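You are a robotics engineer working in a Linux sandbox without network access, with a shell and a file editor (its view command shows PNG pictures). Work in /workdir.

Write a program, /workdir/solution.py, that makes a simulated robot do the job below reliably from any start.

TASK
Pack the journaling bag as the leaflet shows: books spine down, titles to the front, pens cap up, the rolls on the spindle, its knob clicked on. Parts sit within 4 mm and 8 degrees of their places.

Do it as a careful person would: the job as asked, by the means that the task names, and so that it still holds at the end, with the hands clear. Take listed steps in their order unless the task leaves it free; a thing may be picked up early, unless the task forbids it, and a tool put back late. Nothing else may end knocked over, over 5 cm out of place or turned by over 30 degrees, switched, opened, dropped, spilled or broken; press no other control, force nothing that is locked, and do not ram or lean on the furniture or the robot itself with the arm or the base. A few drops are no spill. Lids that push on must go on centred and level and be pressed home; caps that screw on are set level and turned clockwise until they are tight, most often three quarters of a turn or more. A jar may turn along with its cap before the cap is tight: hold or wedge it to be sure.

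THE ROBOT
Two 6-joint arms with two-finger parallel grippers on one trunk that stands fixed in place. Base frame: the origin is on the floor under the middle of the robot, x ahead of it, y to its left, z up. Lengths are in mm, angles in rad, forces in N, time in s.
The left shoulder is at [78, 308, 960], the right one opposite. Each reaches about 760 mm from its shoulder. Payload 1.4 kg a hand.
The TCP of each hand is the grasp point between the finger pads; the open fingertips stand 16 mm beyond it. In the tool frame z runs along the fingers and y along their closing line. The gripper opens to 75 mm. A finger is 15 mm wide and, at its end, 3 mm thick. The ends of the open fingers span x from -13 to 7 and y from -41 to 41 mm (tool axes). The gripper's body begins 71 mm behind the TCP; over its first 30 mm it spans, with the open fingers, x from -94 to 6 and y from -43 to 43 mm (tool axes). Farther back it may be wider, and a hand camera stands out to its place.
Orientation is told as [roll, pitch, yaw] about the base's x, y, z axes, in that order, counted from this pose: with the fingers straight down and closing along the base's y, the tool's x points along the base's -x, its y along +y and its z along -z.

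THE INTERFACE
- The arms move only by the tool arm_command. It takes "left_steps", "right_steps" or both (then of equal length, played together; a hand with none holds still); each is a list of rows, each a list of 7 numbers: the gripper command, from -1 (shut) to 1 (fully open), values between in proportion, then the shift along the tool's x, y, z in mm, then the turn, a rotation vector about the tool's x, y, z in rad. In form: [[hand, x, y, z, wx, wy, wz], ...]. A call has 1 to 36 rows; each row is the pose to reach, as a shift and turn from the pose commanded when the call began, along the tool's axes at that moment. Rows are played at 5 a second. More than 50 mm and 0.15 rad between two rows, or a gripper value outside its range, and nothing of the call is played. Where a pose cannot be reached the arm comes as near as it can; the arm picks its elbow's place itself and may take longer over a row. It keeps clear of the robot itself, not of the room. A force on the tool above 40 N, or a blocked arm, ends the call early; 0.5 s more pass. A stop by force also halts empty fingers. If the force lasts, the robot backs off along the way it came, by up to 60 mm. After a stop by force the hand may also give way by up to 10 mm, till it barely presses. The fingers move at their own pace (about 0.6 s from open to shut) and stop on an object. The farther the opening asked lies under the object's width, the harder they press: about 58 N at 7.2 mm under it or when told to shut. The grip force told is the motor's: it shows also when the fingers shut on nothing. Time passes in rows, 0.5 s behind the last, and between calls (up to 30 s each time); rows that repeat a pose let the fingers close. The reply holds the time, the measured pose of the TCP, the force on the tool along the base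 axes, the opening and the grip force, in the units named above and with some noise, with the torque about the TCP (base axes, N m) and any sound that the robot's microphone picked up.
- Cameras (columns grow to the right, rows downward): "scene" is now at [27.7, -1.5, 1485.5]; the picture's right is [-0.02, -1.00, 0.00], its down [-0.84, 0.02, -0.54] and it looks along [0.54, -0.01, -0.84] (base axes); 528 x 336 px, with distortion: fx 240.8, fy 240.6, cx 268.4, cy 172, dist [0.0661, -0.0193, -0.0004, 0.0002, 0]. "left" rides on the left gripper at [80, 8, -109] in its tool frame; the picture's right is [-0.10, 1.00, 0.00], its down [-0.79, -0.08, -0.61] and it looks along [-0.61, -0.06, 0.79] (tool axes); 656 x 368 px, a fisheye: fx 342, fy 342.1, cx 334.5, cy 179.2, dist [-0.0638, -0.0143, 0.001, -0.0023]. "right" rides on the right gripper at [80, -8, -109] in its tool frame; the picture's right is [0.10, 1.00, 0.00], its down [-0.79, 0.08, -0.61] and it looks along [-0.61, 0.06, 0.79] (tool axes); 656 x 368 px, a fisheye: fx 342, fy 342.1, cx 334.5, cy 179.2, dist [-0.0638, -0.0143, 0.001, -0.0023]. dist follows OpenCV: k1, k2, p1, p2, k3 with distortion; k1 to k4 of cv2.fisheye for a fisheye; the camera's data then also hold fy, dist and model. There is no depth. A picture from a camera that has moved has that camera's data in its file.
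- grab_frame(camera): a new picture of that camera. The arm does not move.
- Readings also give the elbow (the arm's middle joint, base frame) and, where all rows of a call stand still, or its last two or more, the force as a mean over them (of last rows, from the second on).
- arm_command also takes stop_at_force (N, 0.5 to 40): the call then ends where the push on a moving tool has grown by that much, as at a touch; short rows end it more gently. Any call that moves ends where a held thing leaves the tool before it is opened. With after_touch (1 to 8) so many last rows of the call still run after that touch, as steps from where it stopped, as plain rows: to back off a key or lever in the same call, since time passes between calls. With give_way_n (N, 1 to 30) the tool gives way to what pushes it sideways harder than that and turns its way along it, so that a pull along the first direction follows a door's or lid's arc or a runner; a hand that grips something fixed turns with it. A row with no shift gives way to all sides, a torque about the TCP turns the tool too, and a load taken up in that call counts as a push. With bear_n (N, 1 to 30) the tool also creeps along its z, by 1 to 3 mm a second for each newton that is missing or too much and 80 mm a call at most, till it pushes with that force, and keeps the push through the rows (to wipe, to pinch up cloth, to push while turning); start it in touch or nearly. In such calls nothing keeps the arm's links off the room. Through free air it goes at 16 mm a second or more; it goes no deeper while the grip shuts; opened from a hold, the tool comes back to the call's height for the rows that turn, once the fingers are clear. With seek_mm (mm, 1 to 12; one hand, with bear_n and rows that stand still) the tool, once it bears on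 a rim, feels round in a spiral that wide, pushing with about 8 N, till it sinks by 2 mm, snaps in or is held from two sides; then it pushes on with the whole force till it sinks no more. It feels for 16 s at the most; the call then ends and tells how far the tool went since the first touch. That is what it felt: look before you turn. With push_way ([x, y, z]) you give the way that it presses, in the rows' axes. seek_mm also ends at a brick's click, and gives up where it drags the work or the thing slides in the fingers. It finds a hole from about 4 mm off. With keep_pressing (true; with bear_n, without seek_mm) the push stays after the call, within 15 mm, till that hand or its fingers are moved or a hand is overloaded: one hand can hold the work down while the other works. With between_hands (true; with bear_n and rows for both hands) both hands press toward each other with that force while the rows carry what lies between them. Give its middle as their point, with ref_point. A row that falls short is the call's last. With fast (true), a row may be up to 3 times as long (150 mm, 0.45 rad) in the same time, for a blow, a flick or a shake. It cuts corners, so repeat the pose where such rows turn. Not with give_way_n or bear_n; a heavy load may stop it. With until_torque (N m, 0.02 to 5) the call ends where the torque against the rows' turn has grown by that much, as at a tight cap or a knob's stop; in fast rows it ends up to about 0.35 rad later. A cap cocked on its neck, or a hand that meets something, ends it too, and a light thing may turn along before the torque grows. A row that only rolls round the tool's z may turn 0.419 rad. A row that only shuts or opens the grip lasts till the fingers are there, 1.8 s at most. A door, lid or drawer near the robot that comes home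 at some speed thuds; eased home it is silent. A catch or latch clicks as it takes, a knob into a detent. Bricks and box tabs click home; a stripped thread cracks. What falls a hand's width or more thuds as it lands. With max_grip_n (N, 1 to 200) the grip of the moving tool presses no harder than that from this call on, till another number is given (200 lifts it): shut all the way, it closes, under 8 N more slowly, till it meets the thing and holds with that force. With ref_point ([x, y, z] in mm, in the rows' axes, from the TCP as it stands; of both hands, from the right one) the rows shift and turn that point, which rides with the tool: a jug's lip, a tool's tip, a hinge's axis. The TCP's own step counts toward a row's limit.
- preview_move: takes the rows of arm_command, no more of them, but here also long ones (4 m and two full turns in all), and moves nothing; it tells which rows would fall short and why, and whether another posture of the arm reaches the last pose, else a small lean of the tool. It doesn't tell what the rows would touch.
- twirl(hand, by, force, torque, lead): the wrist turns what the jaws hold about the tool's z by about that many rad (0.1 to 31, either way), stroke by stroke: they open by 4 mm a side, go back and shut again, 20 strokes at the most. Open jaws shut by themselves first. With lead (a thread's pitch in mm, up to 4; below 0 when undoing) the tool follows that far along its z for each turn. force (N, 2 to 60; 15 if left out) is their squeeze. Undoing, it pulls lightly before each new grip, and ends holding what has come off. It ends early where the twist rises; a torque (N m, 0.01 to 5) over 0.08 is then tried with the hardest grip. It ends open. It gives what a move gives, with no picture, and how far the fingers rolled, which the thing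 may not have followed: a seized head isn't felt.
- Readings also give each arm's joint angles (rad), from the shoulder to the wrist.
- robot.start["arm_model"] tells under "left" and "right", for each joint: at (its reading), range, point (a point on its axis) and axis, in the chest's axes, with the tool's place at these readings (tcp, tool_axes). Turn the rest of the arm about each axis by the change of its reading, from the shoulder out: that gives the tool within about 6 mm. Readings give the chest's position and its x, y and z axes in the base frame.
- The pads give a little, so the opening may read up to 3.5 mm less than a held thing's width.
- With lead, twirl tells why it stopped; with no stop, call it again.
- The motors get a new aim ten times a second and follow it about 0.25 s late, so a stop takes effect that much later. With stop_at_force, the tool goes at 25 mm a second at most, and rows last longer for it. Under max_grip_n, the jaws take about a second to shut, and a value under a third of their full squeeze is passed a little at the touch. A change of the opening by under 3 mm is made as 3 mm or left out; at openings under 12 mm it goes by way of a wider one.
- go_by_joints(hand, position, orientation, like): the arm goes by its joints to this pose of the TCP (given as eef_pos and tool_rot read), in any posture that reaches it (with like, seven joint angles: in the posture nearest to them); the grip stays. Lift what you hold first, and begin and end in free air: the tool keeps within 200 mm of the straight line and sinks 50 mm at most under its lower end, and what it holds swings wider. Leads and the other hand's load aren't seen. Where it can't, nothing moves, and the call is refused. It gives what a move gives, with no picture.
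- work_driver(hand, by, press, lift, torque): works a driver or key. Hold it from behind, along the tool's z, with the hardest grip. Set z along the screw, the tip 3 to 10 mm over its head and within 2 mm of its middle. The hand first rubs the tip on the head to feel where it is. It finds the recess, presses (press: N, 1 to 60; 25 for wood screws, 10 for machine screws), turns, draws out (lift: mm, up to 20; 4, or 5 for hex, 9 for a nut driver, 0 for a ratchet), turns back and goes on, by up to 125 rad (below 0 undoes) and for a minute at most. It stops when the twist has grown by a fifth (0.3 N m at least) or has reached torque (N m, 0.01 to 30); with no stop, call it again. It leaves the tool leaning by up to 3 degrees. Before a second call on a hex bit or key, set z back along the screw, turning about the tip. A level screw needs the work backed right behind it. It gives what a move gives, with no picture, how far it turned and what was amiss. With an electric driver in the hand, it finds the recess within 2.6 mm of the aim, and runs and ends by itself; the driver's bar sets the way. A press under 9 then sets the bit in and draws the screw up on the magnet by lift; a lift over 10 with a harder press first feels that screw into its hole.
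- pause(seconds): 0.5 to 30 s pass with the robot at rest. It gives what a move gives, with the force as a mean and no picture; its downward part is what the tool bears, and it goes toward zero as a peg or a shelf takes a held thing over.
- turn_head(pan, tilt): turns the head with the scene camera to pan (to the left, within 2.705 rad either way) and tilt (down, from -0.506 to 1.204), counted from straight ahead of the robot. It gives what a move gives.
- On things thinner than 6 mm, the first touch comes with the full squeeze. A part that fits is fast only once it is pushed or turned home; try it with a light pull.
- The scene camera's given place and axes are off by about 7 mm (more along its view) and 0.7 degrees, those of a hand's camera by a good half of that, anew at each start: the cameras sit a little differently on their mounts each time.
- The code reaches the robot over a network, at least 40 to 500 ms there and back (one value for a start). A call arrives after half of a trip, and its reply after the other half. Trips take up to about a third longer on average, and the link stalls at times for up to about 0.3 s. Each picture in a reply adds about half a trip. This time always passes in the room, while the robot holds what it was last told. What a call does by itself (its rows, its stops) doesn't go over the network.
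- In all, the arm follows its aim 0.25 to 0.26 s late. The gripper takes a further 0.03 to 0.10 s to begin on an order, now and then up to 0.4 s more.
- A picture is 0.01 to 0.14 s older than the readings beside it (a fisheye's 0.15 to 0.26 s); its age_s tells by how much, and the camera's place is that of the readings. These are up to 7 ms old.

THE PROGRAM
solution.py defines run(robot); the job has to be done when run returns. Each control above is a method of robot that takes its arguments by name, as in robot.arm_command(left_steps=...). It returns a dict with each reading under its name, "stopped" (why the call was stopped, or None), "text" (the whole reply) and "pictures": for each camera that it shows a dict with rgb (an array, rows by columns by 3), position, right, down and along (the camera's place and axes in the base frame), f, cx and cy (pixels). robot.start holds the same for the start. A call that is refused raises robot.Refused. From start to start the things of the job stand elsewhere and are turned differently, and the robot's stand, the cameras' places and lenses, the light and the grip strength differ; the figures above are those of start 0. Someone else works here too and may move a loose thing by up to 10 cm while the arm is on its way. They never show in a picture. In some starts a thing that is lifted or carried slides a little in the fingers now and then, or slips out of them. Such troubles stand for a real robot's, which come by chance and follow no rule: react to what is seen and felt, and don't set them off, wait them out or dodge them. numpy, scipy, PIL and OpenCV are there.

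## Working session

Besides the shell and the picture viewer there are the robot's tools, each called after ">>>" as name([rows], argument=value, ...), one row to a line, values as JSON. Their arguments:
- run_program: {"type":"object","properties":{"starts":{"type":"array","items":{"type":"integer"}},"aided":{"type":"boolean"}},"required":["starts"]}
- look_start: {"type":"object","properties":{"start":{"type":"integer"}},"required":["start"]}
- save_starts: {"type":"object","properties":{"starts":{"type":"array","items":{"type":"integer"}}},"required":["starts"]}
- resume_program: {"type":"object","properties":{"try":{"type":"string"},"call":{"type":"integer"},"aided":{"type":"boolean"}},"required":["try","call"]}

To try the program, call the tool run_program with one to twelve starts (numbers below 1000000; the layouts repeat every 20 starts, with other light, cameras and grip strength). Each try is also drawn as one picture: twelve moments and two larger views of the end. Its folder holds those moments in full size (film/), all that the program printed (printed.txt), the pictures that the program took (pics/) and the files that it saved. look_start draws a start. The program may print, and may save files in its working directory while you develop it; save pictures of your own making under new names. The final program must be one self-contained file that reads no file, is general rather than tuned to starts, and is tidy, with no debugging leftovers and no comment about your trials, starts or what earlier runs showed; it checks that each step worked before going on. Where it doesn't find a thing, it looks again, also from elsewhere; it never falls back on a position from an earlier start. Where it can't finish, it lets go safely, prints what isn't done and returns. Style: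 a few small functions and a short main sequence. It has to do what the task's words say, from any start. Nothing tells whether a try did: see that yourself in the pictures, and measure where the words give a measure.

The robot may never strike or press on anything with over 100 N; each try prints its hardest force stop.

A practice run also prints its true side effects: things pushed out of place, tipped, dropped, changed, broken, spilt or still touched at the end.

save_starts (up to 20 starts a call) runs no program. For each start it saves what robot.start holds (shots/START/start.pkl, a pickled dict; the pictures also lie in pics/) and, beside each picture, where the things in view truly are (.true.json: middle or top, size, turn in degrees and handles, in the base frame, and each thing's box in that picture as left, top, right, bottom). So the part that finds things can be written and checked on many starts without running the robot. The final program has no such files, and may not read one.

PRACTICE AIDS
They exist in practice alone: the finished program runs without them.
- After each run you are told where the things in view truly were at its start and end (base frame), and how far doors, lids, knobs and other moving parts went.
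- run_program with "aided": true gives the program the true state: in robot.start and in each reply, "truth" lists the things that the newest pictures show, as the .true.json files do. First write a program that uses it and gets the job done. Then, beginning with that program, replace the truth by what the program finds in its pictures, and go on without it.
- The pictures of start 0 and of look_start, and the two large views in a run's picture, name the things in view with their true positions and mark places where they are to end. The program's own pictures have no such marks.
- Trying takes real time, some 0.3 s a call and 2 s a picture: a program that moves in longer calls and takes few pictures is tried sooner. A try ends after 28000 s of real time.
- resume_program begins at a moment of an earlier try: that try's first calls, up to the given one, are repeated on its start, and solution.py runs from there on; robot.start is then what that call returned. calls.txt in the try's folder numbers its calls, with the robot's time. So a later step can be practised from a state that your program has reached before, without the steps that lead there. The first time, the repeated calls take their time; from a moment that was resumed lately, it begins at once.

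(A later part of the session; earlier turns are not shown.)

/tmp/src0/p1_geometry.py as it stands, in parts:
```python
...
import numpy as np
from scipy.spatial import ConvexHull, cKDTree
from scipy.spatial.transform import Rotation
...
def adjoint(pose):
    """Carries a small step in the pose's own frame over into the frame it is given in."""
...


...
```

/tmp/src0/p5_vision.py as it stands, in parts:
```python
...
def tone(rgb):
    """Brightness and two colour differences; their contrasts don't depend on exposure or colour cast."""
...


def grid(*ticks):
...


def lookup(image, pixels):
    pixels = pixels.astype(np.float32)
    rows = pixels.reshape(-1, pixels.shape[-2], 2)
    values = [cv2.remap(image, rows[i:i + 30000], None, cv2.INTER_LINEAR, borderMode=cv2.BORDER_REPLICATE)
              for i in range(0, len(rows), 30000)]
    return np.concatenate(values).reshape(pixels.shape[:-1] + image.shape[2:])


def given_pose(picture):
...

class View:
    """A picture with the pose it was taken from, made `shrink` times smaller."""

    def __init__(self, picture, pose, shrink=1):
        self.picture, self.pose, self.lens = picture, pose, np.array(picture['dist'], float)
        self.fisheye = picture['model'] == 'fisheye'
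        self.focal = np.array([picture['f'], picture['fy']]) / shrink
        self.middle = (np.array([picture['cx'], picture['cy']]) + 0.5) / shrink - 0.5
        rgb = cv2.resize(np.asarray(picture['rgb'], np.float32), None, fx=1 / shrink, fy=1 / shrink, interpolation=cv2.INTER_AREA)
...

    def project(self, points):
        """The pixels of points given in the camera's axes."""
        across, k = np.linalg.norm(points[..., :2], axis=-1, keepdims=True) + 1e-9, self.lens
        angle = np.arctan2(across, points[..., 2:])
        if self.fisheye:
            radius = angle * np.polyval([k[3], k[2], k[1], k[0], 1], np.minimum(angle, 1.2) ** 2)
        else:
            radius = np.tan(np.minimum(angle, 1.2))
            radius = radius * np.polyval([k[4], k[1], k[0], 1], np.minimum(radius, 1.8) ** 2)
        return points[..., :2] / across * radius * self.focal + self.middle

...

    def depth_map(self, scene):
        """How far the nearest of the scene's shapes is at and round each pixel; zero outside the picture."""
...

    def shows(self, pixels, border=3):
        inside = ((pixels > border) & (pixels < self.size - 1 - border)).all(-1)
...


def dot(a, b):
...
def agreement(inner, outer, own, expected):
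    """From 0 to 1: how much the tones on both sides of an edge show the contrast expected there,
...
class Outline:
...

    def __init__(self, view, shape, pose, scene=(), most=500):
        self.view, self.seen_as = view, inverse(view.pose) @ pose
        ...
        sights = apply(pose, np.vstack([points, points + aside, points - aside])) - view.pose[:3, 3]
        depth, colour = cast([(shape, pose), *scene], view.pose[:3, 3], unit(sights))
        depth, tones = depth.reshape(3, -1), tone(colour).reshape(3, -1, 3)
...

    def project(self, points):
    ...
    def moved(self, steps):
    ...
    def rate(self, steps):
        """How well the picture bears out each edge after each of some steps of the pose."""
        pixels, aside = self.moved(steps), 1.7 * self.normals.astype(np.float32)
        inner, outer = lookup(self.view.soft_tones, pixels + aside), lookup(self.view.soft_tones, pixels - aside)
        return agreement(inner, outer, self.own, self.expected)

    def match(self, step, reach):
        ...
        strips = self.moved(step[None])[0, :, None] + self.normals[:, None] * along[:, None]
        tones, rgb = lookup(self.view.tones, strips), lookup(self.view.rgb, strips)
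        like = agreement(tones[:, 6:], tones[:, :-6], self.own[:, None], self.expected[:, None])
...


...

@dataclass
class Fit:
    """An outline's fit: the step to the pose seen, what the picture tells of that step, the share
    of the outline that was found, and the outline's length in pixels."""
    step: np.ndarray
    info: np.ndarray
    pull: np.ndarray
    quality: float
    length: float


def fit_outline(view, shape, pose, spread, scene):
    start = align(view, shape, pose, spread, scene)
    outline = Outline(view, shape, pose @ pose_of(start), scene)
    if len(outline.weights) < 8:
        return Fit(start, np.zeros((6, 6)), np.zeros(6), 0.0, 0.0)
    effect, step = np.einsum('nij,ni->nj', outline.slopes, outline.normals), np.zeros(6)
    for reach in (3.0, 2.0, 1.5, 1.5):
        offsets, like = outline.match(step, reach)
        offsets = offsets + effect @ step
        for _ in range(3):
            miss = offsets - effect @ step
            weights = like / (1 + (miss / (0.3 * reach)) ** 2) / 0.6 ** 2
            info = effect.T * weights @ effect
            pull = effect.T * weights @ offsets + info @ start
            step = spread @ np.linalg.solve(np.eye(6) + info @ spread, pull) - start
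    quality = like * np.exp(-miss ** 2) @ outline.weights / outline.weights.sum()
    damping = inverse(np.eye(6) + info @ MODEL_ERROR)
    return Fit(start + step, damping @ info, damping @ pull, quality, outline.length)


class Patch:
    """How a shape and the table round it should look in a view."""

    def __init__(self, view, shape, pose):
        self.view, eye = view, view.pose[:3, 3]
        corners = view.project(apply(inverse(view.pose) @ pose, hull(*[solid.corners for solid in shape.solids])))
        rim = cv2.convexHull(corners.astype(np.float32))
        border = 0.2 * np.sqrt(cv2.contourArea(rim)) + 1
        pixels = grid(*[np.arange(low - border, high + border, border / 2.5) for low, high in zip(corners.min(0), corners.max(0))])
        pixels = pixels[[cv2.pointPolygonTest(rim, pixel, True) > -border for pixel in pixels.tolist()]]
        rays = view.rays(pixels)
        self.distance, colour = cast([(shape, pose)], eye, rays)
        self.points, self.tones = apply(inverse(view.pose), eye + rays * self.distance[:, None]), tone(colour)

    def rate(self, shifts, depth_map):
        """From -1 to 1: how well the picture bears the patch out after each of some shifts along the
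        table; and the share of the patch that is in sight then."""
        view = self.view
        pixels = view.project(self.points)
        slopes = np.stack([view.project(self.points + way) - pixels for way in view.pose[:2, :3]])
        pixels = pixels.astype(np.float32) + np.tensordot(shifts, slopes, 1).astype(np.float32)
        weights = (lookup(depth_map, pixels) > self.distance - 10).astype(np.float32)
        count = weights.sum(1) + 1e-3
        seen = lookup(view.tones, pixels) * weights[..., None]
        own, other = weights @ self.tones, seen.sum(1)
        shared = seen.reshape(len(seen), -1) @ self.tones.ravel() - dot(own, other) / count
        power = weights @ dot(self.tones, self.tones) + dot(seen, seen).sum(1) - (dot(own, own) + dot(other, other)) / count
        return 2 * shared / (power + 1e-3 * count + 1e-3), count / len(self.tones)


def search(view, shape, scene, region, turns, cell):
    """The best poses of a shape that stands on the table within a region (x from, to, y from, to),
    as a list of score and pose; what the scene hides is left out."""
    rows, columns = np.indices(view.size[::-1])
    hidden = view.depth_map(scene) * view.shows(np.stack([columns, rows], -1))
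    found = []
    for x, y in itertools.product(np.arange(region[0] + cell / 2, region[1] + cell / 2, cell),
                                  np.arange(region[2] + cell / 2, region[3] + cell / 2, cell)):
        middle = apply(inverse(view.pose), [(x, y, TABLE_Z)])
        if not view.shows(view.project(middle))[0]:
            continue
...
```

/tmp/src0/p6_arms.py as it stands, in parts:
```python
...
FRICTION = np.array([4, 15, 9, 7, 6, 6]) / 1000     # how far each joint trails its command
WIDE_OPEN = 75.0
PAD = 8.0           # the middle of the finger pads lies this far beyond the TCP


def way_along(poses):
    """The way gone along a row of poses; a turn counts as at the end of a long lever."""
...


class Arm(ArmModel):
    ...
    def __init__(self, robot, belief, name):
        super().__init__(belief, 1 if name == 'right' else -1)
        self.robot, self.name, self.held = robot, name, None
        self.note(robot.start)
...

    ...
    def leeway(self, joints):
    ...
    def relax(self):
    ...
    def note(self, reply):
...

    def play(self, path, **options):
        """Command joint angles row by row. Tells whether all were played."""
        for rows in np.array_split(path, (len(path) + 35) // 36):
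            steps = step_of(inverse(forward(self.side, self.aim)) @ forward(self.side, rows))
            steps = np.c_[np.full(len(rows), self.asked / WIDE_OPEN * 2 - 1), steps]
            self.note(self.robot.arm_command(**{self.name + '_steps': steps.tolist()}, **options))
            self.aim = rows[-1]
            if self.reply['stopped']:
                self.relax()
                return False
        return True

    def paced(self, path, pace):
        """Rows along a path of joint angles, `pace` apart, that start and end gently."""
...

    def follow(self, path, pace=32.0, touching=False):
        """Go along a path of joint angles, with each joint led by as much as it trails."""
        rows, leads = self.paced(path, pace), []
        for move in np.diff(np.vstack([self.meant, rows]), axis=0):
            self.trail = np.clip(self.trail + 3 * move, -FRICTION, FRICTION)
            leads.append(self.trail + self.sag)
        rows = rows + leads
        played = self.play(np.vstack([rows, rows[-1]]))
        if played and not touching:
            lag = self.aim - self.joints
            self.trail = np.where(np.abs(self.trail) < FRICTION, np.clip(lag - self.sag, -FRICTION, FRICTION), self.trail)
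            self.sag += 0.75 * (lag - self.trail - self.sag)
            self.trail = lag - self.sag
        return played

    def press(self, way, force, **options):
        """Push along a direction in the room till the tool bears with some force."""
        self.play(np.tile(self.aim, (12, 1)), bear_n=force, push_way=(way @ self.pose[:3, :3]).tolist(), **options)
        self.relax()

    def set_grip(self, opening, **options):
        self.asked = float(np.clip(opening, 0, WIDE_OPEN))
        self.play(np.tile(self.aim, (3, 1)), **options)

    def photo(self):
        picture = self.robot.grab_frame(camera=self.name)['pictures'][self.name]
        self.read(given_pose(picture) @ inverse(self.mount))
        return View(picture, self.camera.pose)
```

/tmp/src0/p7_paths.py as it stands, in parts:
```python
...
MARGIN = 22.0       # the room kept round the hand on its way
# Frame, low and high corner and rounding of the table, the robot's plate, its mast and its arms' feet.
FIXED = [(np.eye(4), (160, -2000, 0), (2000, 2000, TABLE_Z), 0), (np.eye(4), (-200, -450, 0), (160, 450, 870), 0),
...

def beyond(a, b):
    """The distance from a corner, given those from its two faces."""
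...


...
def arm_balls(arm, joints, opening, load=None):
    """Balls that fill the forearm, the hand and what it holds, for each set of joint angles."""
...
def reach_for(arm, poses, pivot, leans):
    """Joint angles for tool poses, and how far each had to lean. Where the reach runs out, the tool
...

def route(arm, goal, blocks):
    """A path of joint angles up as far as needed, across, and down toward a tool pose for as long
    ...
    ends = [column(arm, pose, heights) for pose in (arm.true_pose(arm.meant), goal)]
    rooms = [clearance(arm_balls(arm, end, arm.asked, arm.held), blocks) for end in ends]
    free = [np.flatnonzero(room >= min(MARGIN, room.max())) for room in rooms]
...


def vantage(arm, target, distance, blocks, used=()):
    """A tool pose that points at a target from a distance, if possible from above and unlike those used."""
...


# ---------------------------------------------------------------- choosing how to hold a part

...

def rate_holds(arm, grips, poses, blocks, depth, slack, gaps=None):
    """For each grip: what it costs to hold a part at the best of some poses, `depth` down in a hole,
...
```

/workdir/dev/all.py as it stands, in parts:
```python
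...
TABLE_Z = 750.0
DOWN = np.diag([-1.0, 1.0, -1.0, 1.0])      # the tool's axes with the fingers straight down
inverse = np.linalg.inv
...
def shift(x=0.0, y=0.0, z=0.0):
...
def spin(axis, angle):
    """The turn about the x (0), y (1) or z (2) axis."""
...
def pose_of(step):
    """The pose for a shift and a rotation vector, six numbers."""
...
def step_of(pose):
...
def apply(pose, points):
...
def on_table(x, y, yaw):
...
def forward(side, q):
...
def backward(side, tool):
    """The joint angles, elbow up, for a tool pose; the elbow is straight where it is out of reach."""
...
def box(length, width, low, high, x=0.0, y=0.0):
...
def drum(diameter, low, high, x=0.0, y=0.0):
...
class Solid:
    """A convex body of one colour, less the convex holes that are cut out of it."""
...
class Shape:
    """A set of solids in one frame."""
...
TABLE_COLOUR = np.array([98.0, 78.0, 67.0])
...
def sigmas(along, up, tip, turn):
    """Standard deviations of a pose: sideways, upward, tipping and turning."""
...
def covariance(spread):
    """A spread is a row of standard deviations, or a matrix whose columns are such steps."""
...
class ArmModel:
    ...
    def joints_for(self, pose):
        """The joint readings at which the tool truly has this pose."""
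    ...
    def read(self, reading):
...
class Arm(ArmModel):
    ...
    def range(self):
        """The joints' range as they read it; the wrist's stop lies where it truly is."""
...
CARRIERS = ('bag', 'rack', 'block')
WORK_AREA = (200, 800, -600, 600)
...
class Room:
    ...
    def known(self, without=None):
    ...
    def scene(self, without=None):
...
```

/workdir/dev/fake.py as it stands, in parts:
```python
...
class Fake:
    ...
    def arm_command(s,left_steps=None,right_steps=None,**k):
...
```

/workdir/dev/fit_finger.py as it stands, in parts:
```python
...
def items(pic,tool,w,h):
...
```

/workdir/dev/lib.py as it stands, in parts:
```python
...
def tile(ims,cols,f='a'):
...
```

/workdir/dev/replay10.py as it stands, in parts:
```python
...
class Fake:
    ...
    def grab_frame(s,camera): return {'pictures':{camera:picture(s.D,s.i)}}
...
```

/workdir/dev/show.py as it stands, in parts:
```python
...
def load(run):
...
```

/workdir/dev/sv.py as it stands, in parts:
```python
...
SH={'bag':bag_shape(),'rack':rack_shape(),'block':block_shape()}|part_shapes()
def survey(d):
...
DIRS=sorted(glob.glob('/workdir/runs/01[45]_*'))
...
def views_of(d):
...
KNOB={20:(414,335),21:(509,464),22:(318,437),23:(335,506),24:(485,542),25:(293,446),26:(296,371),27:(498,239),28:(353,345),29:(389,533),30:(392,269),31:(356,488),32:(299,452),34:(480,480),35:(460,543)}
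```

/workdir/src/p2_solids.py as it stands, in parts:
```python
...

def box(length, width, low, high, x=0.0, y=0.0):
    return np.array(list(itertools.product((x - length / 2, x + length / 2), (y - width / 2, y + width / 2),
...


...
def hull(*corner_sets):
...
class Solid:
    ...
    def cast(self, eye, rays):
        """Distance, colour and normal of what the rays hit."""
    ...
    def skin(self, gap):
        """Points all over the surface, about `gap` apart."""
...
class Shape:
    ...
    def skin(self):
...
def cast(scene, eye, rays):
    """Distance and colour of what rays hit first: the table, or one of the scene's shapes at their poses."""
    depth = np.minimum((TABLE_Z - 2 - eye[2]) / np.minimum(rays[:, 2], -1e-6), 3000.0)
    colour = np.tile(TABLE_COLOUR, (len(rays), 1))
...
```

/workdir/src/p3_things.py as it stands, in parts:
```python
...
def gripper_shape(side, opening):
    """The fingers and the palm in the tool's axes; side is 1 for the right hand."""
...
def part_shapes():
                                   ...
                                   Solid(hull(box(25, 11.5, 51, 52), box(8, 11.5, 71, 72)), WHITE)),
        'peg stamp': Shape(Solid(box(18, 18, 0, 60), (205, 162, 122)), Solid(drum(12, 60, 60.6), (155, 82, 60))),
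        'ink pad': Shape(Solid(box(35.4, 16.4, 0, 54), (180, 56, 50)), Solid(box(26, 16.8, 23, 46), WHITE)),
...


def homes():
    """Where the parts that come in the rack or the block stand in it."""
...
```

```bash
cd /workdir; export OMP_NUM_THREADS=1 OPENBLAS_NUM_THREADS=1; python - <<'E'
s=open('src/p5_vision.py').read()
s=s[:s.index("def search(")]+'''def search(view, shape, scene, region, stances, cell=100):
    """The best poses of a shape on the table within a region (x from, to, y from, to), one for each cell and
    each of its stances there, as a list of score and pose; what the scene hides is left out."""
    depth_map, found = view.depth_map(scene), []
    for middle in grid(*[np.arange(low + cell / 2, high + cell / 2, cell) for low, high in (region[:2], region[2:])]):
        sight = apply(inverse(view.pose), [(*middle, TABLE_Z)])
        scale = view.focal[0] / np.linalg.norm(sight)
        if view.shows(view.project(sight), -0.3 * cell * scale)[0] and shape.radius * scale > 7:
            shifts = grid(*[np.linspace(-cell / 2, cell / 2, int(cell * scale / 1.5) + 2)] * 2)
            for pose in on_table(*middle, 0) @ stances:
                like, share = Patch(view, shape, pose).rate(shifts, depth_map)
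                scores = like * np.minimum(share / 0.8, 1)
                found.append((scores.max(), shift(*shifts[scores.argmax()]) @ pose))
    return sorted(found, key=lambda entry: -entry[0])
'''
open('src/p5_vision.py','w').write(s)
s=open('src/p3_things.py').read()
s=s.replace("""Shape(Solid(box(18, 18, 0, 60), (205, 162, 122)), Solid(drum(12, 60, 60.6), (155, 82, 60))),""",
"""Shape(Solid(box(18, 18, 0, 59.5), (175, 135, 95)), Solid(box(18, 18, 59.5, 60), (230, 195, 155)),
                           Solid(drum(12, 60, 60.6), (165, 85, 65))),""")
open('src/p3_things.py','w').write(s)
E
cd dev; cat > s10.py <<'E'
from sv import *
for d in DIRS[int(sys.argv[1])::2]:
    V,T,D=survey(d); s,p=V[0]; view=View(p,s['camera']); scene=[(gripper_shape(a,round(w,1)),q) for a,w,q in s['arms']]; fin=V[-1][0]['poses']; coarse=View(p,s['camera'],2); out=d[-2:]; t0=time.time()
    for name in CARRIERS:
        parts={part:at for part,(home,at) in homes().items() if home==name}
        shape=Shape(*SH[name].solids,*[solid.moved(at) for part,at in parts.items() for solid in SH[part].solids])
        g=search(coarse,shape,scene,WORK_AREA,spin(2,np.radians(np.arange(0,360,12))),300)[:30]
        R=[(fit_outline(view,shape,q,covariance(sigmas(12,7,.012,.1)),scene),q,i) for i,(_,q) in enumerate(g)]; ok=lambda f,q:np.abs(step_of(inverse(fin[name])@q@pose_of(f.step))*(1,1,1,100,100,100)).max()<30
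        out+=f" | {name} good {max([f.quality for f,q,i in R if ok(f,q)],default=0):.2f} #{min([i for f,q,i in R if ok(f,q)],default=-1)} bad {max([f.quality for f,q,i in R if not ok(f,q)],default=0):.2f} patch {max([g[i][0] for f,q,i in R if ok(f,q)],default=0):.2f} {max([g[i][0] for f,q,i in R if not ok(f,q)],default=0):.2f}"
        scene.append((shape,fin[name]))
    print(out,f'{time.time()-t0:.0f}s')
E
(python s10.py 0 > /tmp/o1 & python s10.py 1 > /tmp/o2; wait); cat /tmp/o1 /tmp/o2
```

```text
20 | bag good 0.54 #0 bad 0.36 patch 0.50 0.45 | rack good 0.52 #0 bad 0.24 patch 0.44 0.31 | block good 0.50 #0 bad 0.26 patch 0.44 0.27 11s
22 | bag good 0.46 #0 bad 0.25 patch 0.43 0.37 | rack good 0.47 #0 bad 0.22 patch 0.44 0.29 | block good 0.49 #0 bad 0.22 patch 0.48 0.23 10s
24 | bag good 0.47 #0 bad 0.27 patch 0.48 0.42 | rack good 0.49 #0 bad 0.23 patch 0.45 0.32 | block good 0.51 #0 bad 0.23 patch 0.40 0.27 14s
26 | bag good 0.61 #0 bad 0.40 patch 0.57 0.45 | rack good 0.53 #0 bad 0.21 patch 0.44 0.30 | block good 0.57 #0 bad 0.23 patch 0.51 0.28 12s
28 | bag good 0.59 #0 bad 0.36 patch 0.59 0.43 | rack good 0.57 #0 bad 0.22 patch 0.45 0.33 | block good 0.53 #0 bad 0.23 patch 0.44 0.28 11s
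30 | bag good 0.49 #0 bad 0.30 patch 0.49 0.43 | rack good 0.54 #0 bad 0.30 patch 0.44 0.29 | block good 0.52 #0 bad 0.24 patch 0.39 0.30 14s
32 | bag good 0.59 #0 bad 0.34 patch 0.56 0.40 | rack good 0.54 #0 bad 0.21 patch 0.48 0.29 | block good 0.49 #0 bad 0.17 patch 0.41 0.25 13s
35 | bag good 0.48 #0 bad 0.31 patch 0.59 0.37 | rack good 0.52 #0 bad 0.17 patch 0.49 0.29 | block good 0.54 #0 bad 0.20 patch 0.42 0.28 11s
21 | bag good 0.52 #0 bad 0.36 patch 0.53 0.49 | rack good 0.52 #0 bad 0.27 patch 0.42 0.30 | block good 0.53 #0 bad 0.27 patch 0.46 0.31 11s
23 | bag good 0.44 #0 bad 0.22 patch 0.43 0.42 | rack good 0.48 #0 bad 0.18 patch 0.42 0.33 | block good 0.49 #0 bad 0.21 patch 0.53 0.30 13s
25 | bag good 0.55 #0 bad 0.34 patch 0.51 0.42 | rack good 0.57 #0 bad 0.20 patch 0.49 0.36 | block good 0.52 #0 bad 0.22 patch 0.43 0.28 11s
27 | bag good 0.52 #0 bad 0.37 patch 0.48 0.41 | rack good 0.53 #0 bad 0.17 patch 0.44 0.31 | block good 0.47 #0 bad 0.21 patch 0.41 0.31 11s
29 | bag good 0.50 #0 bad 0.28 patch 0.52 0.40 | rack good 0.48 #0 bad 0.20 patch 0.48 0.29 | block good 0.52 #0 bad 0.23 patch 0.48 0.29 16s
31 | bag good 0.56 #0 bad 0.35 patch 0.58 0.46 | rack good 0.53 #0 bad 0.22 patch 0.43 0.28 | block good 0.55 #0 bad 0.25 patch 0.47 0.27 12s
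34 | bag good 0.52 #0 bad 0.32 patch 0.52 0.43 | rack good 0.49 #0 bad 0.22 patch 0.44 0.29 | block good 0.51 #0 bad 0.28 patch 0.44 0.28 11s
```

```bash
cd /workdir/dev; export OMP_NUM_THREADS=1 OPENBLAS_NUM_THREADS=1; cat > s11.py <<'E'
from sv import *
TN={'correction roller':'correction roller','peg stamp':'peg stamp','ink pad':'small ink pad'}
def judge(v,shape,pose,scene):
    sh=grid(*[np.arange(-10.5,11,1.5)]*2); a,b=Patch(v,shape,pose).rate(sh,v.dm); k=(a*b).argmax(); pose=shift(*sh[k])@pose
    f=fit_outline(v,shape,pose,covariance(sigmas(2,1,.005,0 if shape.round else .25)),scene)
    p=pose@pose_of(f.step); sh=grid(*[np.arange(-1,2.)]*2); a,b=Patch(v,shape,p).rate(sh,v.dm); k=(a*b).argmax()
    return a[k],f.quality,b[k],p
OUT=[]
for d in DIRS[int(sys.argv[1])::2]:
  views,poses,T=views_of(d); known=[(SH[n],q) for n,q in poses.items()]; res=pickle.load(open(d+'/loose.pkl','rb')); res['knob']=on_table(*KNOB[int(d[-2:])],0)
  for n,t in TN.items(): res[n]=on_table(*T[t]['centre'][:2],np.radians(T[t]['yaw']))
  for v in views: v.c=View(v.picture,v.pose,2)
  for name in ['correction roller','ink pad','cream roll','teal roll','black roll','peg stamp','knob']:
    sh=SH[name]; turns=spin(2,[0] if sh.round else np.radians(np.arange(0,90 if name=='peg stamp' else 180,45))); out=[]; t0=time.time()
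    for v in views: v.dm=v.depth_map(v.hands+known); out+=search(v.c if name not in('knob','peg stamp') else v,sh,v.hands+known,WORK_AREA,turns)[:8]
    out.sort(key=lambda e:-e[0]); cl=[]
    for a,p in out:
        if min([np.linalg.norm(p[:2,3]-q[:2,3]) for q in cl],default=99)>20: cl.append(p)
    for i,p in enumerate(cl[:15]):
        R=[]
        for v in views:
            m=apply(inverse(v.pose),[p[:3,3]+sh.centre])
            if v.shows(v.project(m))[0] and np.linalg.norm(m)<600: R.append((np.linalg.norm(m),)+judge(v,sh,p,v.hands+known)[:3])
        OUT.append((d[-2:],name,i,np.linalg.norm(p[:2,3]-res[name][:2,3])<18,p[:2,3],np.array(R),time.time()-t0))
    known.append((sh,res[name]))
pickle.dump(OUT,open(f'/tmp/s11_{sys.argv[1]}','wb'))
E
(python s11.py 0 & python s11.py 1; wait); cat > s12.py <<'E'
import pickle,numpy as np,collections
O=pickle.load(open('/tmp/s11_0','rb'))+pickle.load(open('/tmp/s11_1','rb'))
for title,f in (('patch',lambda a,q:a),('edge',lambda a,q:q),('sum',lambda a,q:(a+q)/2)):
  print(title)
  for name in dict.fromkeys(o[1] for o in O):
    out=[]
    for st in sorted({o[0] for o in O}):
        S=[(f(R[:,1],R[:,2])@(w:=R[:,3]**2*np.minimum(1,350/R[:,0])**4)/(w.sum()+.1),ok,i) for s,n,i,ok,p,R,t in O if s==st and n==name and len(R)]
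        out.append(f"{max([s for s,ok,i in S if ok],default=0)*100:2.0f}/{max([s for s,ok,i in S if not ok],default=0)*100:2.0f}")
    print(f'{name[:5]:5}',*out)
print({n:round(np.mean([o[-1] for o in O if o[1]==n and o[2]==14])) for n in dict.fromkeys(o[1] for o in O)},{n:max(min([o[2] for o in O if o[1]==n and o[3] and o[0]==st],default=-1) for st in {o[0] for o in O}) for n in dict.fromkeys(o[1] for o in O)})
E
python s12.py
```

```text
Still running in the background as job /tmp/bash_jobs.1000/07791a5bda24 (pid 5019).
```

```bash
cat /tmp/bash_jobs.1000/07791a5bda24/stdout /tmp/bash_jobs.1000/07791a5bda24/stderr; cd /workdir/dev; export OMP_NUM_THREADS=1 OPENBLAS_NUM_THREADS=1; cat > k1.py <<'E'
from lib import *
def rd(r,a):
    p=shift(*r[a+'_eef_pos']); p[:3,:3]=Rotation.from_euler('xyz',r[a+'_tool_rot']).as_matrix(); return p@DOWN
L=[];T=[]
for d in sorted(glob.glob('/workdir/runs/015_*')):
    D=pickle.load(open(d+'/log.pkl','rb')); cmd={a:rd(D['start'],a) for a in ('left','right')}
    for i,(w,k,r) in enumerate(D['log'],1):
        if w!='arm_command': continue
        a='left' if 'left_steps' in k else 'right'; s=1 if a=='right' else -1
        cmd[a]=cmd[a]@pose_of(np.array(k[a+'_steps'])[-1,1:]); got=rd(r,a); q=backward(s,got)
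        J=step_of(inverse(got)@forward(s,q+1e-4*np.eye(6))).T/1e-4; R=got[:3,:3]
        if r['stopped']: cmd[a]=got; continue
        L.append(backward(s,cmd[a])-q); T.append(-J.T@np.r_[np.array(r[a+'_force'])@R,1000*np.array(r[a+'_wrist_torque'])@R]/1000)
L,T=np.array(L),np.array(T)
for j in range(6):
    m=np.abs(L[:,j])<.2; k=np.polyfit(L[m,j],T[m,j],1); print(j,k,np.corrcoef(L[m,j],T[m,j])[0,1],np.std(T[m,j]-np.polyval(k,L[m,j])))
E
python k1.py
```

```text
patch
corre 65/36 61/41 60/48 69/54 63/53 68/36 69/38 76/44 63/32 69/44 62/39 53/30 68/37 64/41 70/51
ink p 69/39 68/32 36/45 63/32 67/62 74/40 72/38 61/45 69/42 69/27 70/41 74/37 67/25 70/44 60/46
cream 66/39 69/43 68/39 60/41 68/51 66/44 74/40 74/42 72/44 71/39 73/44 69/45 75/44 68/40 72/42
teal  79/47 76/43 72/46 68/42 76/39 78/43 77/43 79/42 80/42 76/57 77/50 77/42 76/42 74/34 77/29
black 61/30 64/29 57/28 61/28 57/28 68/35 69/31 64/34 67/33 59/30 66/38 68/37 68/36 58/29  0/31
peg s  0/32 45/33 65/35 51/43 47/35 22/33 57/37 62/35 44/37 44/34 42/34 67/30 53/34 52/36 53/41
knob  35/37 36/32 47/40 34/29 36/37 52/30 35/36 46/38 45/44 26/31 33/43 55/37 49/37 41/38 44/33
edge
corre 44/12 35/22 33/24 42/18 38/24 45/24 49/12 54/13 46/17 49/11 52/19 37/14 44/16 46/16 40/14
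ink p 46/18 41/19 26/32 48/13 46/37 56/21 46/12 50/17 46/17 51/12 55/16 56/22 51/14 49/21 40/21
cream 37/22 47/29 48/22 36/26 45/21 43/23 52/24 50/24 49/28 48/25 47/26 50/26 55/29 50/16 51/21
teal  57/25 40/29 43/23 32/23 46/22 39/23 42/25 48/26 50/28 37/26 42/29 42/25 38/27 45/25 44/17
black 37/17 39/17 34/11 38/13 38/17 39/15 43/21 41/23 44/23 37/17 42/15 40/23 44/22 38/13  0/16
peg s  0/14 50/18 60/18 55/24 54/21 26/20 56/20 52/18 44/16 50/20 54/20 60/20 54/21 58/16 53/32
knob  47/23 48/25 55/21 49/22 44/20 48/29 34/26 56/23 52/23 35/24 54/21 52/28 51/27 48/23 48/23
sum
corre 55/23 48/26 47/35 56/31 51/38 56/30 59/25 65/29 55/25 59/27 57/29 45/20 56/23 55/26 55/32
ink p 57/29 55/25 31/39 56/22 57/49 65/30 59/19 55/24 58/23 60/18 62/20 65/29 59/16 59/32 50/27
cream 51/31 58/34 58/30 48/34 56/33 55/32 63/32 62/33 61/34 60/32 60/35 60/34 65/33 59/27 62/31
teal  68/36 58/36 58/35 50/33 61/31 58/33 60/34 64/34 65/35 56/41 59/40 60/34 57/35 59/30 61/23
black 49/23 52/23 46/19 50/19 47/23 54/25 56/26 53/28 55/28 48/24 54/26 54/30 56/29 48/21  0/23
peg s  0/23 48/25 63/26 53/30 51/27 24/27 56/26 57/26 44/25 47/27 48/25 63/23 53/24 55/24 53/32
knob  41/27 42/26 51/27 41/25 40/28 50/29 34/29 51/29 48/33 31/27 44/31 53/29 50/30 44/29 46/27
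{'correction roller': 16, 'ink pad': 15, 'cream roll': 4, 'teal roll': 4, 'black roll': 4, 'peg stamp': 31, 'knob': 14} {'correction roller': 0, 'ink pad': 0, 'cream roll': 0, 'teal roll': 0, 'black roll': 0, 'peg stamp': 3, 'knob': 1}
0 [39.22 -0.  ] 0.6263220804458933 0.2637074787925501
1 [46.69  0.27] 0.692693942165293 1.023821393600685
2 [49.67  0.06] 0.7867328767666448 0.5951628890818242
3 [3.47 0.06] 0.136751878692464 0.4889793938551319
4 [5.2  0.02] 0.4405284409434782 0.12852827745127005
5 [6.65 0.01] 0.563680123758565 0.07346615709793643
```

```bash
cd /workdir; export OMP_NUM_THREADS=1 OPENBLAS_NUM_THREADS=1; cp -r src /tmp/src1; python - <<'E'
s=open('src/p5_vision.py').read()
a=s.index("class View:"); b=s.index("    def project(self, points):\n        \"\"\"The pixels")
s=s[:a]+'''@functools.lru_cache(maxsize=5)
def layers_of(view):
    """A view's colours and tones with the grain smoothed out, and its tones smoothed more."""
    rgb = cv2.GaussianBlur(np.asarray(view.picture['rgb'], np.float32), (0, 0), 0.6)
    return rgb, tone(rgb), cv2.GaussianBlur(tone(view.picture['rgb']), (0, 0), 1.1)


class View:
    """A picture with the pose it was taken from, and the shapes and poses of the hands in it."""
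    COARSE = np.array([164, 92])        # the size of its depth map

    def __init__(self, picture, pose, hands):
        self.picture, self.pose, self.hands = picture, pose, hands
        self.lens, self.fisheye = np.array(picture['dist'], float), picture['model'] == 'fisheye'
        self.focal, self.middle = np.array([picture['f'], picture['fy']]), np.array([picture['cx'], picture['cy']])
        self.size, self.depths = np.array(picture['rgb'].shape[1::-1]), None

'''+s[b:]
a=s.index("    def depth_map(self, scene):"); b=s.index("    def shows(self")
s=s[:a]+'''    def screen(self, scene):
        """Work out how far the view reaches at and round each pixel before a hand or a shape of the scene is in the way."""
        pixels = (grid(*map(np.arange, self.COARSE)) + 0.5) * self.size / self.COARSE - 0.5
        depth, colour = cast(self.hands + scene, self.pose[:3, 3], self.rays(pixels))
        depth = np.where((colour == TABLE_COLOUR).all(1), FAR, depth) * self.shows(pixels, 2)
        self.depths = cv2.erode(depth.reshape(self.COARSE[::-1]).astype(np.float32), np.ones((3, 3)), borderValue=0)

    def depth_at(self, pixels):
        return lookup(self.depths, (pixels + 0.5) * np.float32(self.COARSE / self.size) - 0.5, cv2.INTER_NEAREST)

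    def sharpness(self, points):
        """From 0 to 1: how well the view shows some points of the room."""
        points = apply(inverse(self.pose), points)
        distance, pixels = np.linalg.norm(points, axis=-1), self.project(points)
        return (self.depth_at(pixels) > distance - 10) * self.shows(pixels) * np.minimum(1, 330 / distance) ** 4

'''+s[b:]
s=s.replace("def lookup(image, pixels):","def lookup(image, pixels, method=cv2.INTER_LINEAR):").replace("None, cv2.INTER_LINEAR, borderMode","None, method, borderMode")
s=s.replace("""        inner, outer = lookup(self.view.soft_tones, pixels + aside), lookup(self.view.soft_tones, pixels - aside)
        return agreement(inner, outer, self.own, self.expected)""","""        _, _, soft = layers_of(self.view)
        return agreement(lookup(soft, pixels + aside), lookup(soft, pixels - aside), self.own, self.expected)""")
s=s.replace("tones, rgb = lookup(self.view.tones, strips), lookup(self.view.rgb, strips)","rgb, tones = [lookup(layer, strips) for layer in layers_of(self.view)[:2]]")
s=s.replace("depth, colour = cast([(shape, pose), *scene], view.pose","depth, colour = cast([(shape, pose), *view.hands, *scene], view.pose")
s=s.replace("pose, scene=(), most=500","pose, scene, most=500")
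s=s[:s.index("class Patch:")]+'''class Patch:
    """How a shape and the table round it should look in a view."""

    def __init__(self, view, shape, pose):
        self.view, eye = view, view.pose[:3, 3]
        corners = view.project(apply(inverse(view.pose) @ pose, hull(*[solid.corners for solid in shape.solids])))
        rim = cv2.convexHull(corners.astype(np.float32))
        border = 0.2 * np.sqrt(cv2.contourArea(rim)) + 1
        self.gap = border / 2.5
        pixels = grid(*[np.arange(low - border, high + border, self.gap) for low, high in zip(corners.min(0), corners.max(0))])
        rays = view.rays(pixels[[cv2.pointPolygonTest(rim, pixel, True) > -border for pixel in pixels.tolist()]])
        self.distance, colour = cast([(shape, pose)], eye, rays)
        self.points, self.tones = apply(inverse(view.pose), eye + rays * self.distance[:, None]), tone(colour)

    def seek(self, reach, fineness=1.0):
        """The shift along the table, up to `reach` either way, after which the picture is most like
        the patch; that likeness, up to 1; and the share of the patch that is in sight."""
        view = self.view
        pixels = view.project(self.points)
        slopes = np.stack([view.project(self.points + way) - pixels for way in view.pose[:2, :3]])
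        count = 2 * reach * np.linalg.norm(slopes[:, 0], axis=1).max() * fineness / self.gap
        shifts = grid(*[np.linspace(-reach, reach, int(count) + 2)] * 2)
        pixels = pixels.astype(np.float32) + np.tensordot(shifts.astype(np.float32), slopes.astype(np.float32), 1)
        weights = (view.depth_at(pixels) > self.distance - 10).astype(np.float32)
        seen, count = lookup(layers_of(view)[2], pixels) * weights[..., None], weights.sum(1) + 1e-3
        own, other = weights @ self.tones, seen.sum(1)
        shared = seen.reshape(len(seen), -1) @ self.tones.ravel() - dot(own, other) / count
        power = weights @ dot(self.tones, self.tones) + dot(seen, seen).sum(1) - (dot(own, own) + dot(other, other)) / count
        like, share = 2 * shared / (power + 1e-3 * count + 1e-3), count / len(self.tones)
        best = (like * np.minimum(share, 0.8)).argmax()
        return shift(*shifts[best]), like[best], share[best]


def search(view, shape, region, stances, cell, within):
    """The best pose of a shape on the table for each of its stances and each cell of a region (x from, to,
    y from, to) that lies within some distance of the camera, as a list of score and pose."""
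    found = []
    for middle in grid(*[np.arange(low + cell / 2, high + cell / 2, cell) for low, high in (region[:2], region[2:])]):
        sight = apply(inverse(view.pose), [(*middle, TABLE_Z)])
        distance = np.linalg.norm(sight)
        if distance < within and view.shows(view.project(sight), -0.3 * cell * view.focal[0] / distance)[0]:
            for pose in on_table(*middle, 0) @ stances:
                move, like, share = Patch(view, shape, pose).seek(cell / 2)
                found.append((like * min(share, 0.8), move @ pose))
    return found


def appraise(views, shape, pose, scene):
    """From 0 to 1: how well the best of some views bear out a shape near a pose on the table; and the pose seen."""
    samples = apply(pose, shape.skin[::len(shape.skin) // 30 + 1])
    weights = np.array([view.sharpness(samples).mean() for view in views])
    total, weight, poses = 0.0, 0.1, [(0.0, pose)]
    for i in np.argsort(-weights)[:min(4, np.count_nonzero(weights))]:
        seen = Patch(views[i], shape, pose).seek(10, 2)[0] @ pose
        upright = adjoint(inverse(seen) @ shift(*seen[:3, 3])) * sigmas(2, 1, 0.005, 0.25)
        fit = fit_outline(views[i], shape, seen, covariance(upright), scene)
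        seen = seen @ pose_of(fit.step)
        score = (2 * fit.quality + Patch(views[i], shape, seen).seek(1, 2)[1]) / 3
        total, weight = total + weights[i] * score, weight + weights[i]
        poses.append((weights[i] * score ** 3, seen))
    return total / weight, max(poses, key=lambda entry: entry[0])[1]
'''
open('src/p5_vision.py','w').write(s)
s=open('src/p2_solids.py').read()
s=s.replace("-1e-6), 3000.0)","-1e-6), FAR)").replace("def box(","FAR = 3000.0\n\n\ndef box(",1)
open('src/p2_solids.py','w').write(s)
s=open('src/p1_geometry.py').read()
s=s.replace("from scipy.spatial import ConvexHull, cKDTree","from scipy import ndimage\nfrom scipy.spatial import ConvexHull")
open('src/p1_geometry.py','w').write(s)

s=open('src/p6_arms.py').read()
s=s.replace('''WIDE_OPEN = 75.0
''','''SAG = 0.015         # the most that a joint hangs back beyond that
WIDE_OPEN = 75.0
''')
s=s.replace('''def way_along(poses):''','''class Mishap(Exception):
    """A step did not go as it should."""


def way_along(poses):''')
a=s.index("    def play(self"); b=s.index("    def paced(")
s=s[:a]+'''    def play(self, path, **options):
        """Command joint angles row by row. Tells whether all were played."""
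        for rows in np.array_split(path, (len(path) + 35) // 36):
            steps = step_of(inverse(forward(self.side, self.aim)) @ forward(self.side, rows))
            steps = np.c_[np.full(len(rows), self.asked / WIDE_OPEN * 2 - 1), steps]
            self.note(self.robot.arm_command(**{self.name + '_steps': steps.tolist()}, **options))
            self.aim = rows[-1]
            if self.reply['stopped']:
                self.relax()
                return False
        return True

'''+s[b:]
a=s.index("    def follow(self")
s=s[:a]+'''    def follow(self, path, pace=32.0, touching=False):
        """Go along a path of joint angles, with each joint led by as much as it trails. Unless the
        tool is to touch something, it has to get there, and what it falls short by is learnt."""
        rows, leads = self.paced(np.clip(path, *self.range), pace), []
        for move in np.diff(np.vstack([self.meant, rows]), axis=0):
            self.trail = np.clip(self.trail + 3 * move, -FRICTION, FRICTION)
            leads.append(self.trail + self.sag)
        rows = rows + leads
        if not self.play(np.vstack([rows, rows[-1]])):
            raise Mishap(f'the {self.name} arm was stopped')
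        if self.held and self.opening < 0.6 * self.gripped:
            raise Mishap(f'the {self.held.name} has slipped out')
        if not touching:
            if np.linalg.norm((forward(self.side, self.meant) - forward(self.side, self.joints))[:3, 3]) > 13:
                raise Mishap(f'the {self.name} arm is held up')
            lag = self.aim - self.joints
            self.trail = np.where(np.abs(self.trail) < FRICTION, np.clip(lag - self.sag, -FRICTION, FRICTION), self.trail)
            self.sag = np.clip(self.sag + 0.75 * (lag - self.trail - self.sag), -SAG, SAG)
            self.trail = lag - self.sag

    def set_grip(self, opening, **options):
        self.asked = float(np.clip(opening, 0, WIDE_OPEN))
        self.play(np.tile(self.aim, (3, 1)), **options)

    def photo(self):
        picture = self.robot.grab_frame(camera=self.name)['pictures'][self.name]
        self.read(given_pose(picture) @ inverse(self.mount))
        return picture
'''
s=s.replace("self.robot, self.name, self.held = robot, name, None","self.robot, self.name, self.parked = robot, name, False\n        self.held, self.gripped = None, 0.0")
open('src/p6_arms.py','w').write(s)

s=open('src/p7_paths.py').read()
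a=s.index("# Frame, low and high"); b=s.index("def beyond(")
s=s[:a]+'''

@dataclass
class Block:
    """A box to keep clear of: its frame, its low and high corner, and the radius of its upright edges."""
    pose: np.ndarray
    low: tuple
    high: tuple
    rounding: float = 0.0

    def room(self, balls):
        middle, half = apply(self.pose, [np.add(self.low, self.high) / 2])[0], np.subtract(self.high, self.low) / 2
        extent = np.abs(self.pose[:3, :3]) @ half + 40
        near = np.flatnonzero(balls[:, 2] - balls[:, 3] < middle[2] + extent[2])
        for axis in (1, 0):
            near = near[np.abs(balls[near, axis] - middle[axis]) - balls[near, 3] < extent[axis]]
        x, y, z = (np.abs((balls[near, :3] - middle) @ self.pose[:3, :3]) - half + (self.rounding, self.rounding, 0)).T
        return near, beyond(beyond(x, y) - self.rounding, z) - balls[near, 3]


TABLE = Block(np.eye(4), (160, -2000, 0), (2000, 2000, TABLE_Z))
TRUNK = [Block(np.eye(4), (-200, -450, 0), (160, 450, 870)), Block(np.eye(4), (-70, -50, 0), (30, 50, 1600), 50),
         *[Block(shift(60, y), (-55, -55, 0), (55, 55, 1000), 55) for y in (-300, 300)]]


def blocks_of(thing):
    """Blocks that hold a thing; the bag's are its deck, walls and spindle."""
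    bodies = thing.shape.solids[1:-1] if thing.name == 'bag' else [thing.shape]
    return [Block(thing.pose, body.low * (1, 1, 0), body.high, (body.high - body.low)[:2].min() / 2 * body.round) for body in bodies]


class Clutter:
    """Whatever else stands on the table: the space that no view has shown to be empty."""
    LOW, HIGH, CELL = np.array([240, -800, TABLE_Z + 10]), np.array([900, 800, TABLE_Z + 330]), 10
    TALLEST = 27        # in cells

    def __init__(self):
        self.points = np.stack(np.meshgrid(*map(np.arange, self.LOW, self.HIGH, [self.CELL] * 3), indexing='ij'), -1)
        self.seen, self.empty = np.zeros((2, *self.points.shape[:3]), np.int16)
        self.vacant = np.zeros(self.points.shape[:2], bool)
        self.update([])

    def carve(self, view):
        """Count as empty what lies before the bare table, which is reddish, or before a known thing."""
        tones = layers_of(view)[2]
        bare = cv2.erode(np.uint8((tones[..., 1] + tones[..., 2] > 0.6) & (tones[..., 1] < 1.2)), np.ones((5, 5)))
        points = apply(inverse(view.pose), self.points.reshape(len(self.points), -1, 3))
        pixels = view.project(points)
        depth = view.depth_at(pixels)
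        seen = (depth + 15 > np.linalg.norm(points, axis=-1)) & view.shows(pixels)
        self.seen += seen.reshape(self.seen.shape)
        self.empty += (seen & ((depth < FAR) | (lookup(bare, pixels) > 0))).reshape(self.seen.shape)

    def update(self, blocks):
        """Work out how far it is to the clutter from everywhere; the blocks of known things are no part of it."""
        ground = np.pad(self.points[:, :, :1], ((0, 0), (0, 0), (0, 0), (0, 1)))
        self.vacant |= clearance(ground, blocks) < 22
        solid = (self.empty < 2) & (3 * self.empty <= self.seen)
        heights = np.cumprod(ndimage.uniform_filter(solid.astype(np.float32), 3) > 0.4, -1).sum(-1) * ~self.vacant
        heights = ndimage.grey_opening(ndimage.grey_closing(np.minimum(heights, self.TALLEST), 3), 3)
        free = np.arange(solid.shape[2]) >= heights[..., None]
        self.distances = ndimage.distance_transform_edt(free) * self.CELL - self.CELL / 2 if not free.all() else FAR * free

    def room(self, balls):
        inside = np.clip(balls[:, :3], self.LOW, self.HIGH)
        distance = ndimage.map_coordinates(self.distances, (inside - self.LOW).T / self.CELL, order=1, mode='nearest')
        return slice(None), distance + np.linalg.norm(balls[:, :3] - inside, axis=1) - balls[:, 3]


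def clearance(balls, obstacles):
    """The least room between sets of balls (x, y, z, radius) and obstacles; more than 40 mm counts as 40."""
    flat = balls.reshape(-1, 4).astype(np.float32)
    room = np.full(len(flat), 40.0)
    for obstacle in obstacles:
        near, left = obstacle.room(flat)
        room[near] = np.minimum(room[near], left)
    return room.reshape(balls.shape[:-1]).min(-1, initial=40.0)


'''+s[b:]
s=s.replace("def route(arm, goal, blocks)","def route(arm, goal, obstacles)").replace("arm.held), blocks)","arm.held), obstacles)")
a=s.index("def vantage("); b=s.index("# ---------------------------------------------------------------- choosing how")
s=s[:a]+'''def vantage(arm, target, distance, obstacles, used=()):
    """A tool pose whose camera sees a target clear of the fingers from about some distance, if
    possible from above and from elsewhere than in the views used."""
    slant, way, roll, stretch = grid(np.radians([0, 12, 24, 36, 48, 60]), np.radians(np.arange(0, 360, 30)),
                                     np.radians(np.arange(0, 360, 24)), [1, 1.2, 1.45]).T
    sights = shift(*target) @ spin(2, way) @ spin(1, slant) @ spin(2, roll) @ DOWN @ shift(z=-distance * stretch)
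    poses = sights @ spin(1, 0.3) @ shift(*-arm.mount[:3, 3])
    joints = arm.joints_for(poses)
    able = np.flatnonzero(arm.leeway(joints) > 0.03)
    if not len(able):
        return None
    eyes, joints = sights[able, :3, 3], joints[able]
    lines = np.pad(np.linspace(target, eyes, 30, axis=1)[:, 3:], ((0, 0), (0, 0), (0, 1)))
    costs = 4 * (1 - np.cos(slant[able])) + 0.1 * joints[:, 5] ** 2 + 3 * (stretch[able] - 1)
    costs += np.maximum(MARGIN + 5 - clearance(arm_balls(arm, joints, WIDE_OPEN), obstacles), 0)
    costs += 2.5 * (clearance(lines, obstacles[2:]) < 3)
    for view in used:
        costs += 2 * np.exp(-np.square(eyes - view.pose[:3, 3]).sum(1) / 110 ** 2)
    return poses[able[costs.argmin()]] if costs.min() < 12 else None


'''+s[b:]
a=s.index("def rate_holds(")
s=s[:a]+'''def rate_holds(arm, grips, poses, obstacles, depth, slack, gaps=None):
    """For each grip: what it costs to hold a part at the best of some poses, `depth` down in a hole,
    with the fingers `slack` wider; that pose; and the gap by which the hand has to stay above it.
    With gaps the part is set down, without it is picked up."""
    table, clutter, *others = obstacles
    tools = (poses[None] @ grips.poses[:, None]).reshape(-1, 4, 4)
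    feet, widths = np.repeat(inverse(grips.poses)[:, :3, 3], len(poses), 0), np.repeat(grips.widths.round(), len(poses))
    leans = np.array([0, 0.025, 0.05, 0.075]) * (3 if gaps is None and depth == 0 else 1)
    pivots, gaps = (np.array([0, 0, PAD]), [0]) if gaps is None else (feet, gaps)
    above, _ = reach_for(arm, shift(z=depth + 10.0) @ tools, feet, [0, leans[-1] + 0.04])
    costs = np.full((len(tools), len(gaps)), np.inf)
    for k, gap in enumerate(gaps):
        joints, lean = reach_for(arm, shift(z=gap) @ tools, pivots, leans)
        for width in np.unique(widths):
            able = (arm.leeway(joints) >= 0) & (arm.leeway(above) >= 0) & (widths == width)
            if able.any():
                balls = arm_balls(arm, joints[able], width + slack)
                room = np.where(clearance(balls, [table]) > 0, clearance(balls, others), -1)
                costs[able, k] = (np.exp((4 - room) / 3) + 30 * (room < 0) + gap / 12 + 2.5 * lean[able] / leans[-1]
                                  + np.exp(-arm.leeway(joints[able]) / 0.08)
                                  + np.minimum(np.exp((12 - clearance(balls, [clutter])) / 6), 15))
    costs = costs.reshape(len(grips.poses), -1)
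    return costs.min(1), poses[costs.argmin(1) // len(gaps)], np.array(gaps)[costs.argmin(1) % len(gaps)]
'''
open('src/p7_paths.py','w').write(s)
E
```

```text
(no output)
```

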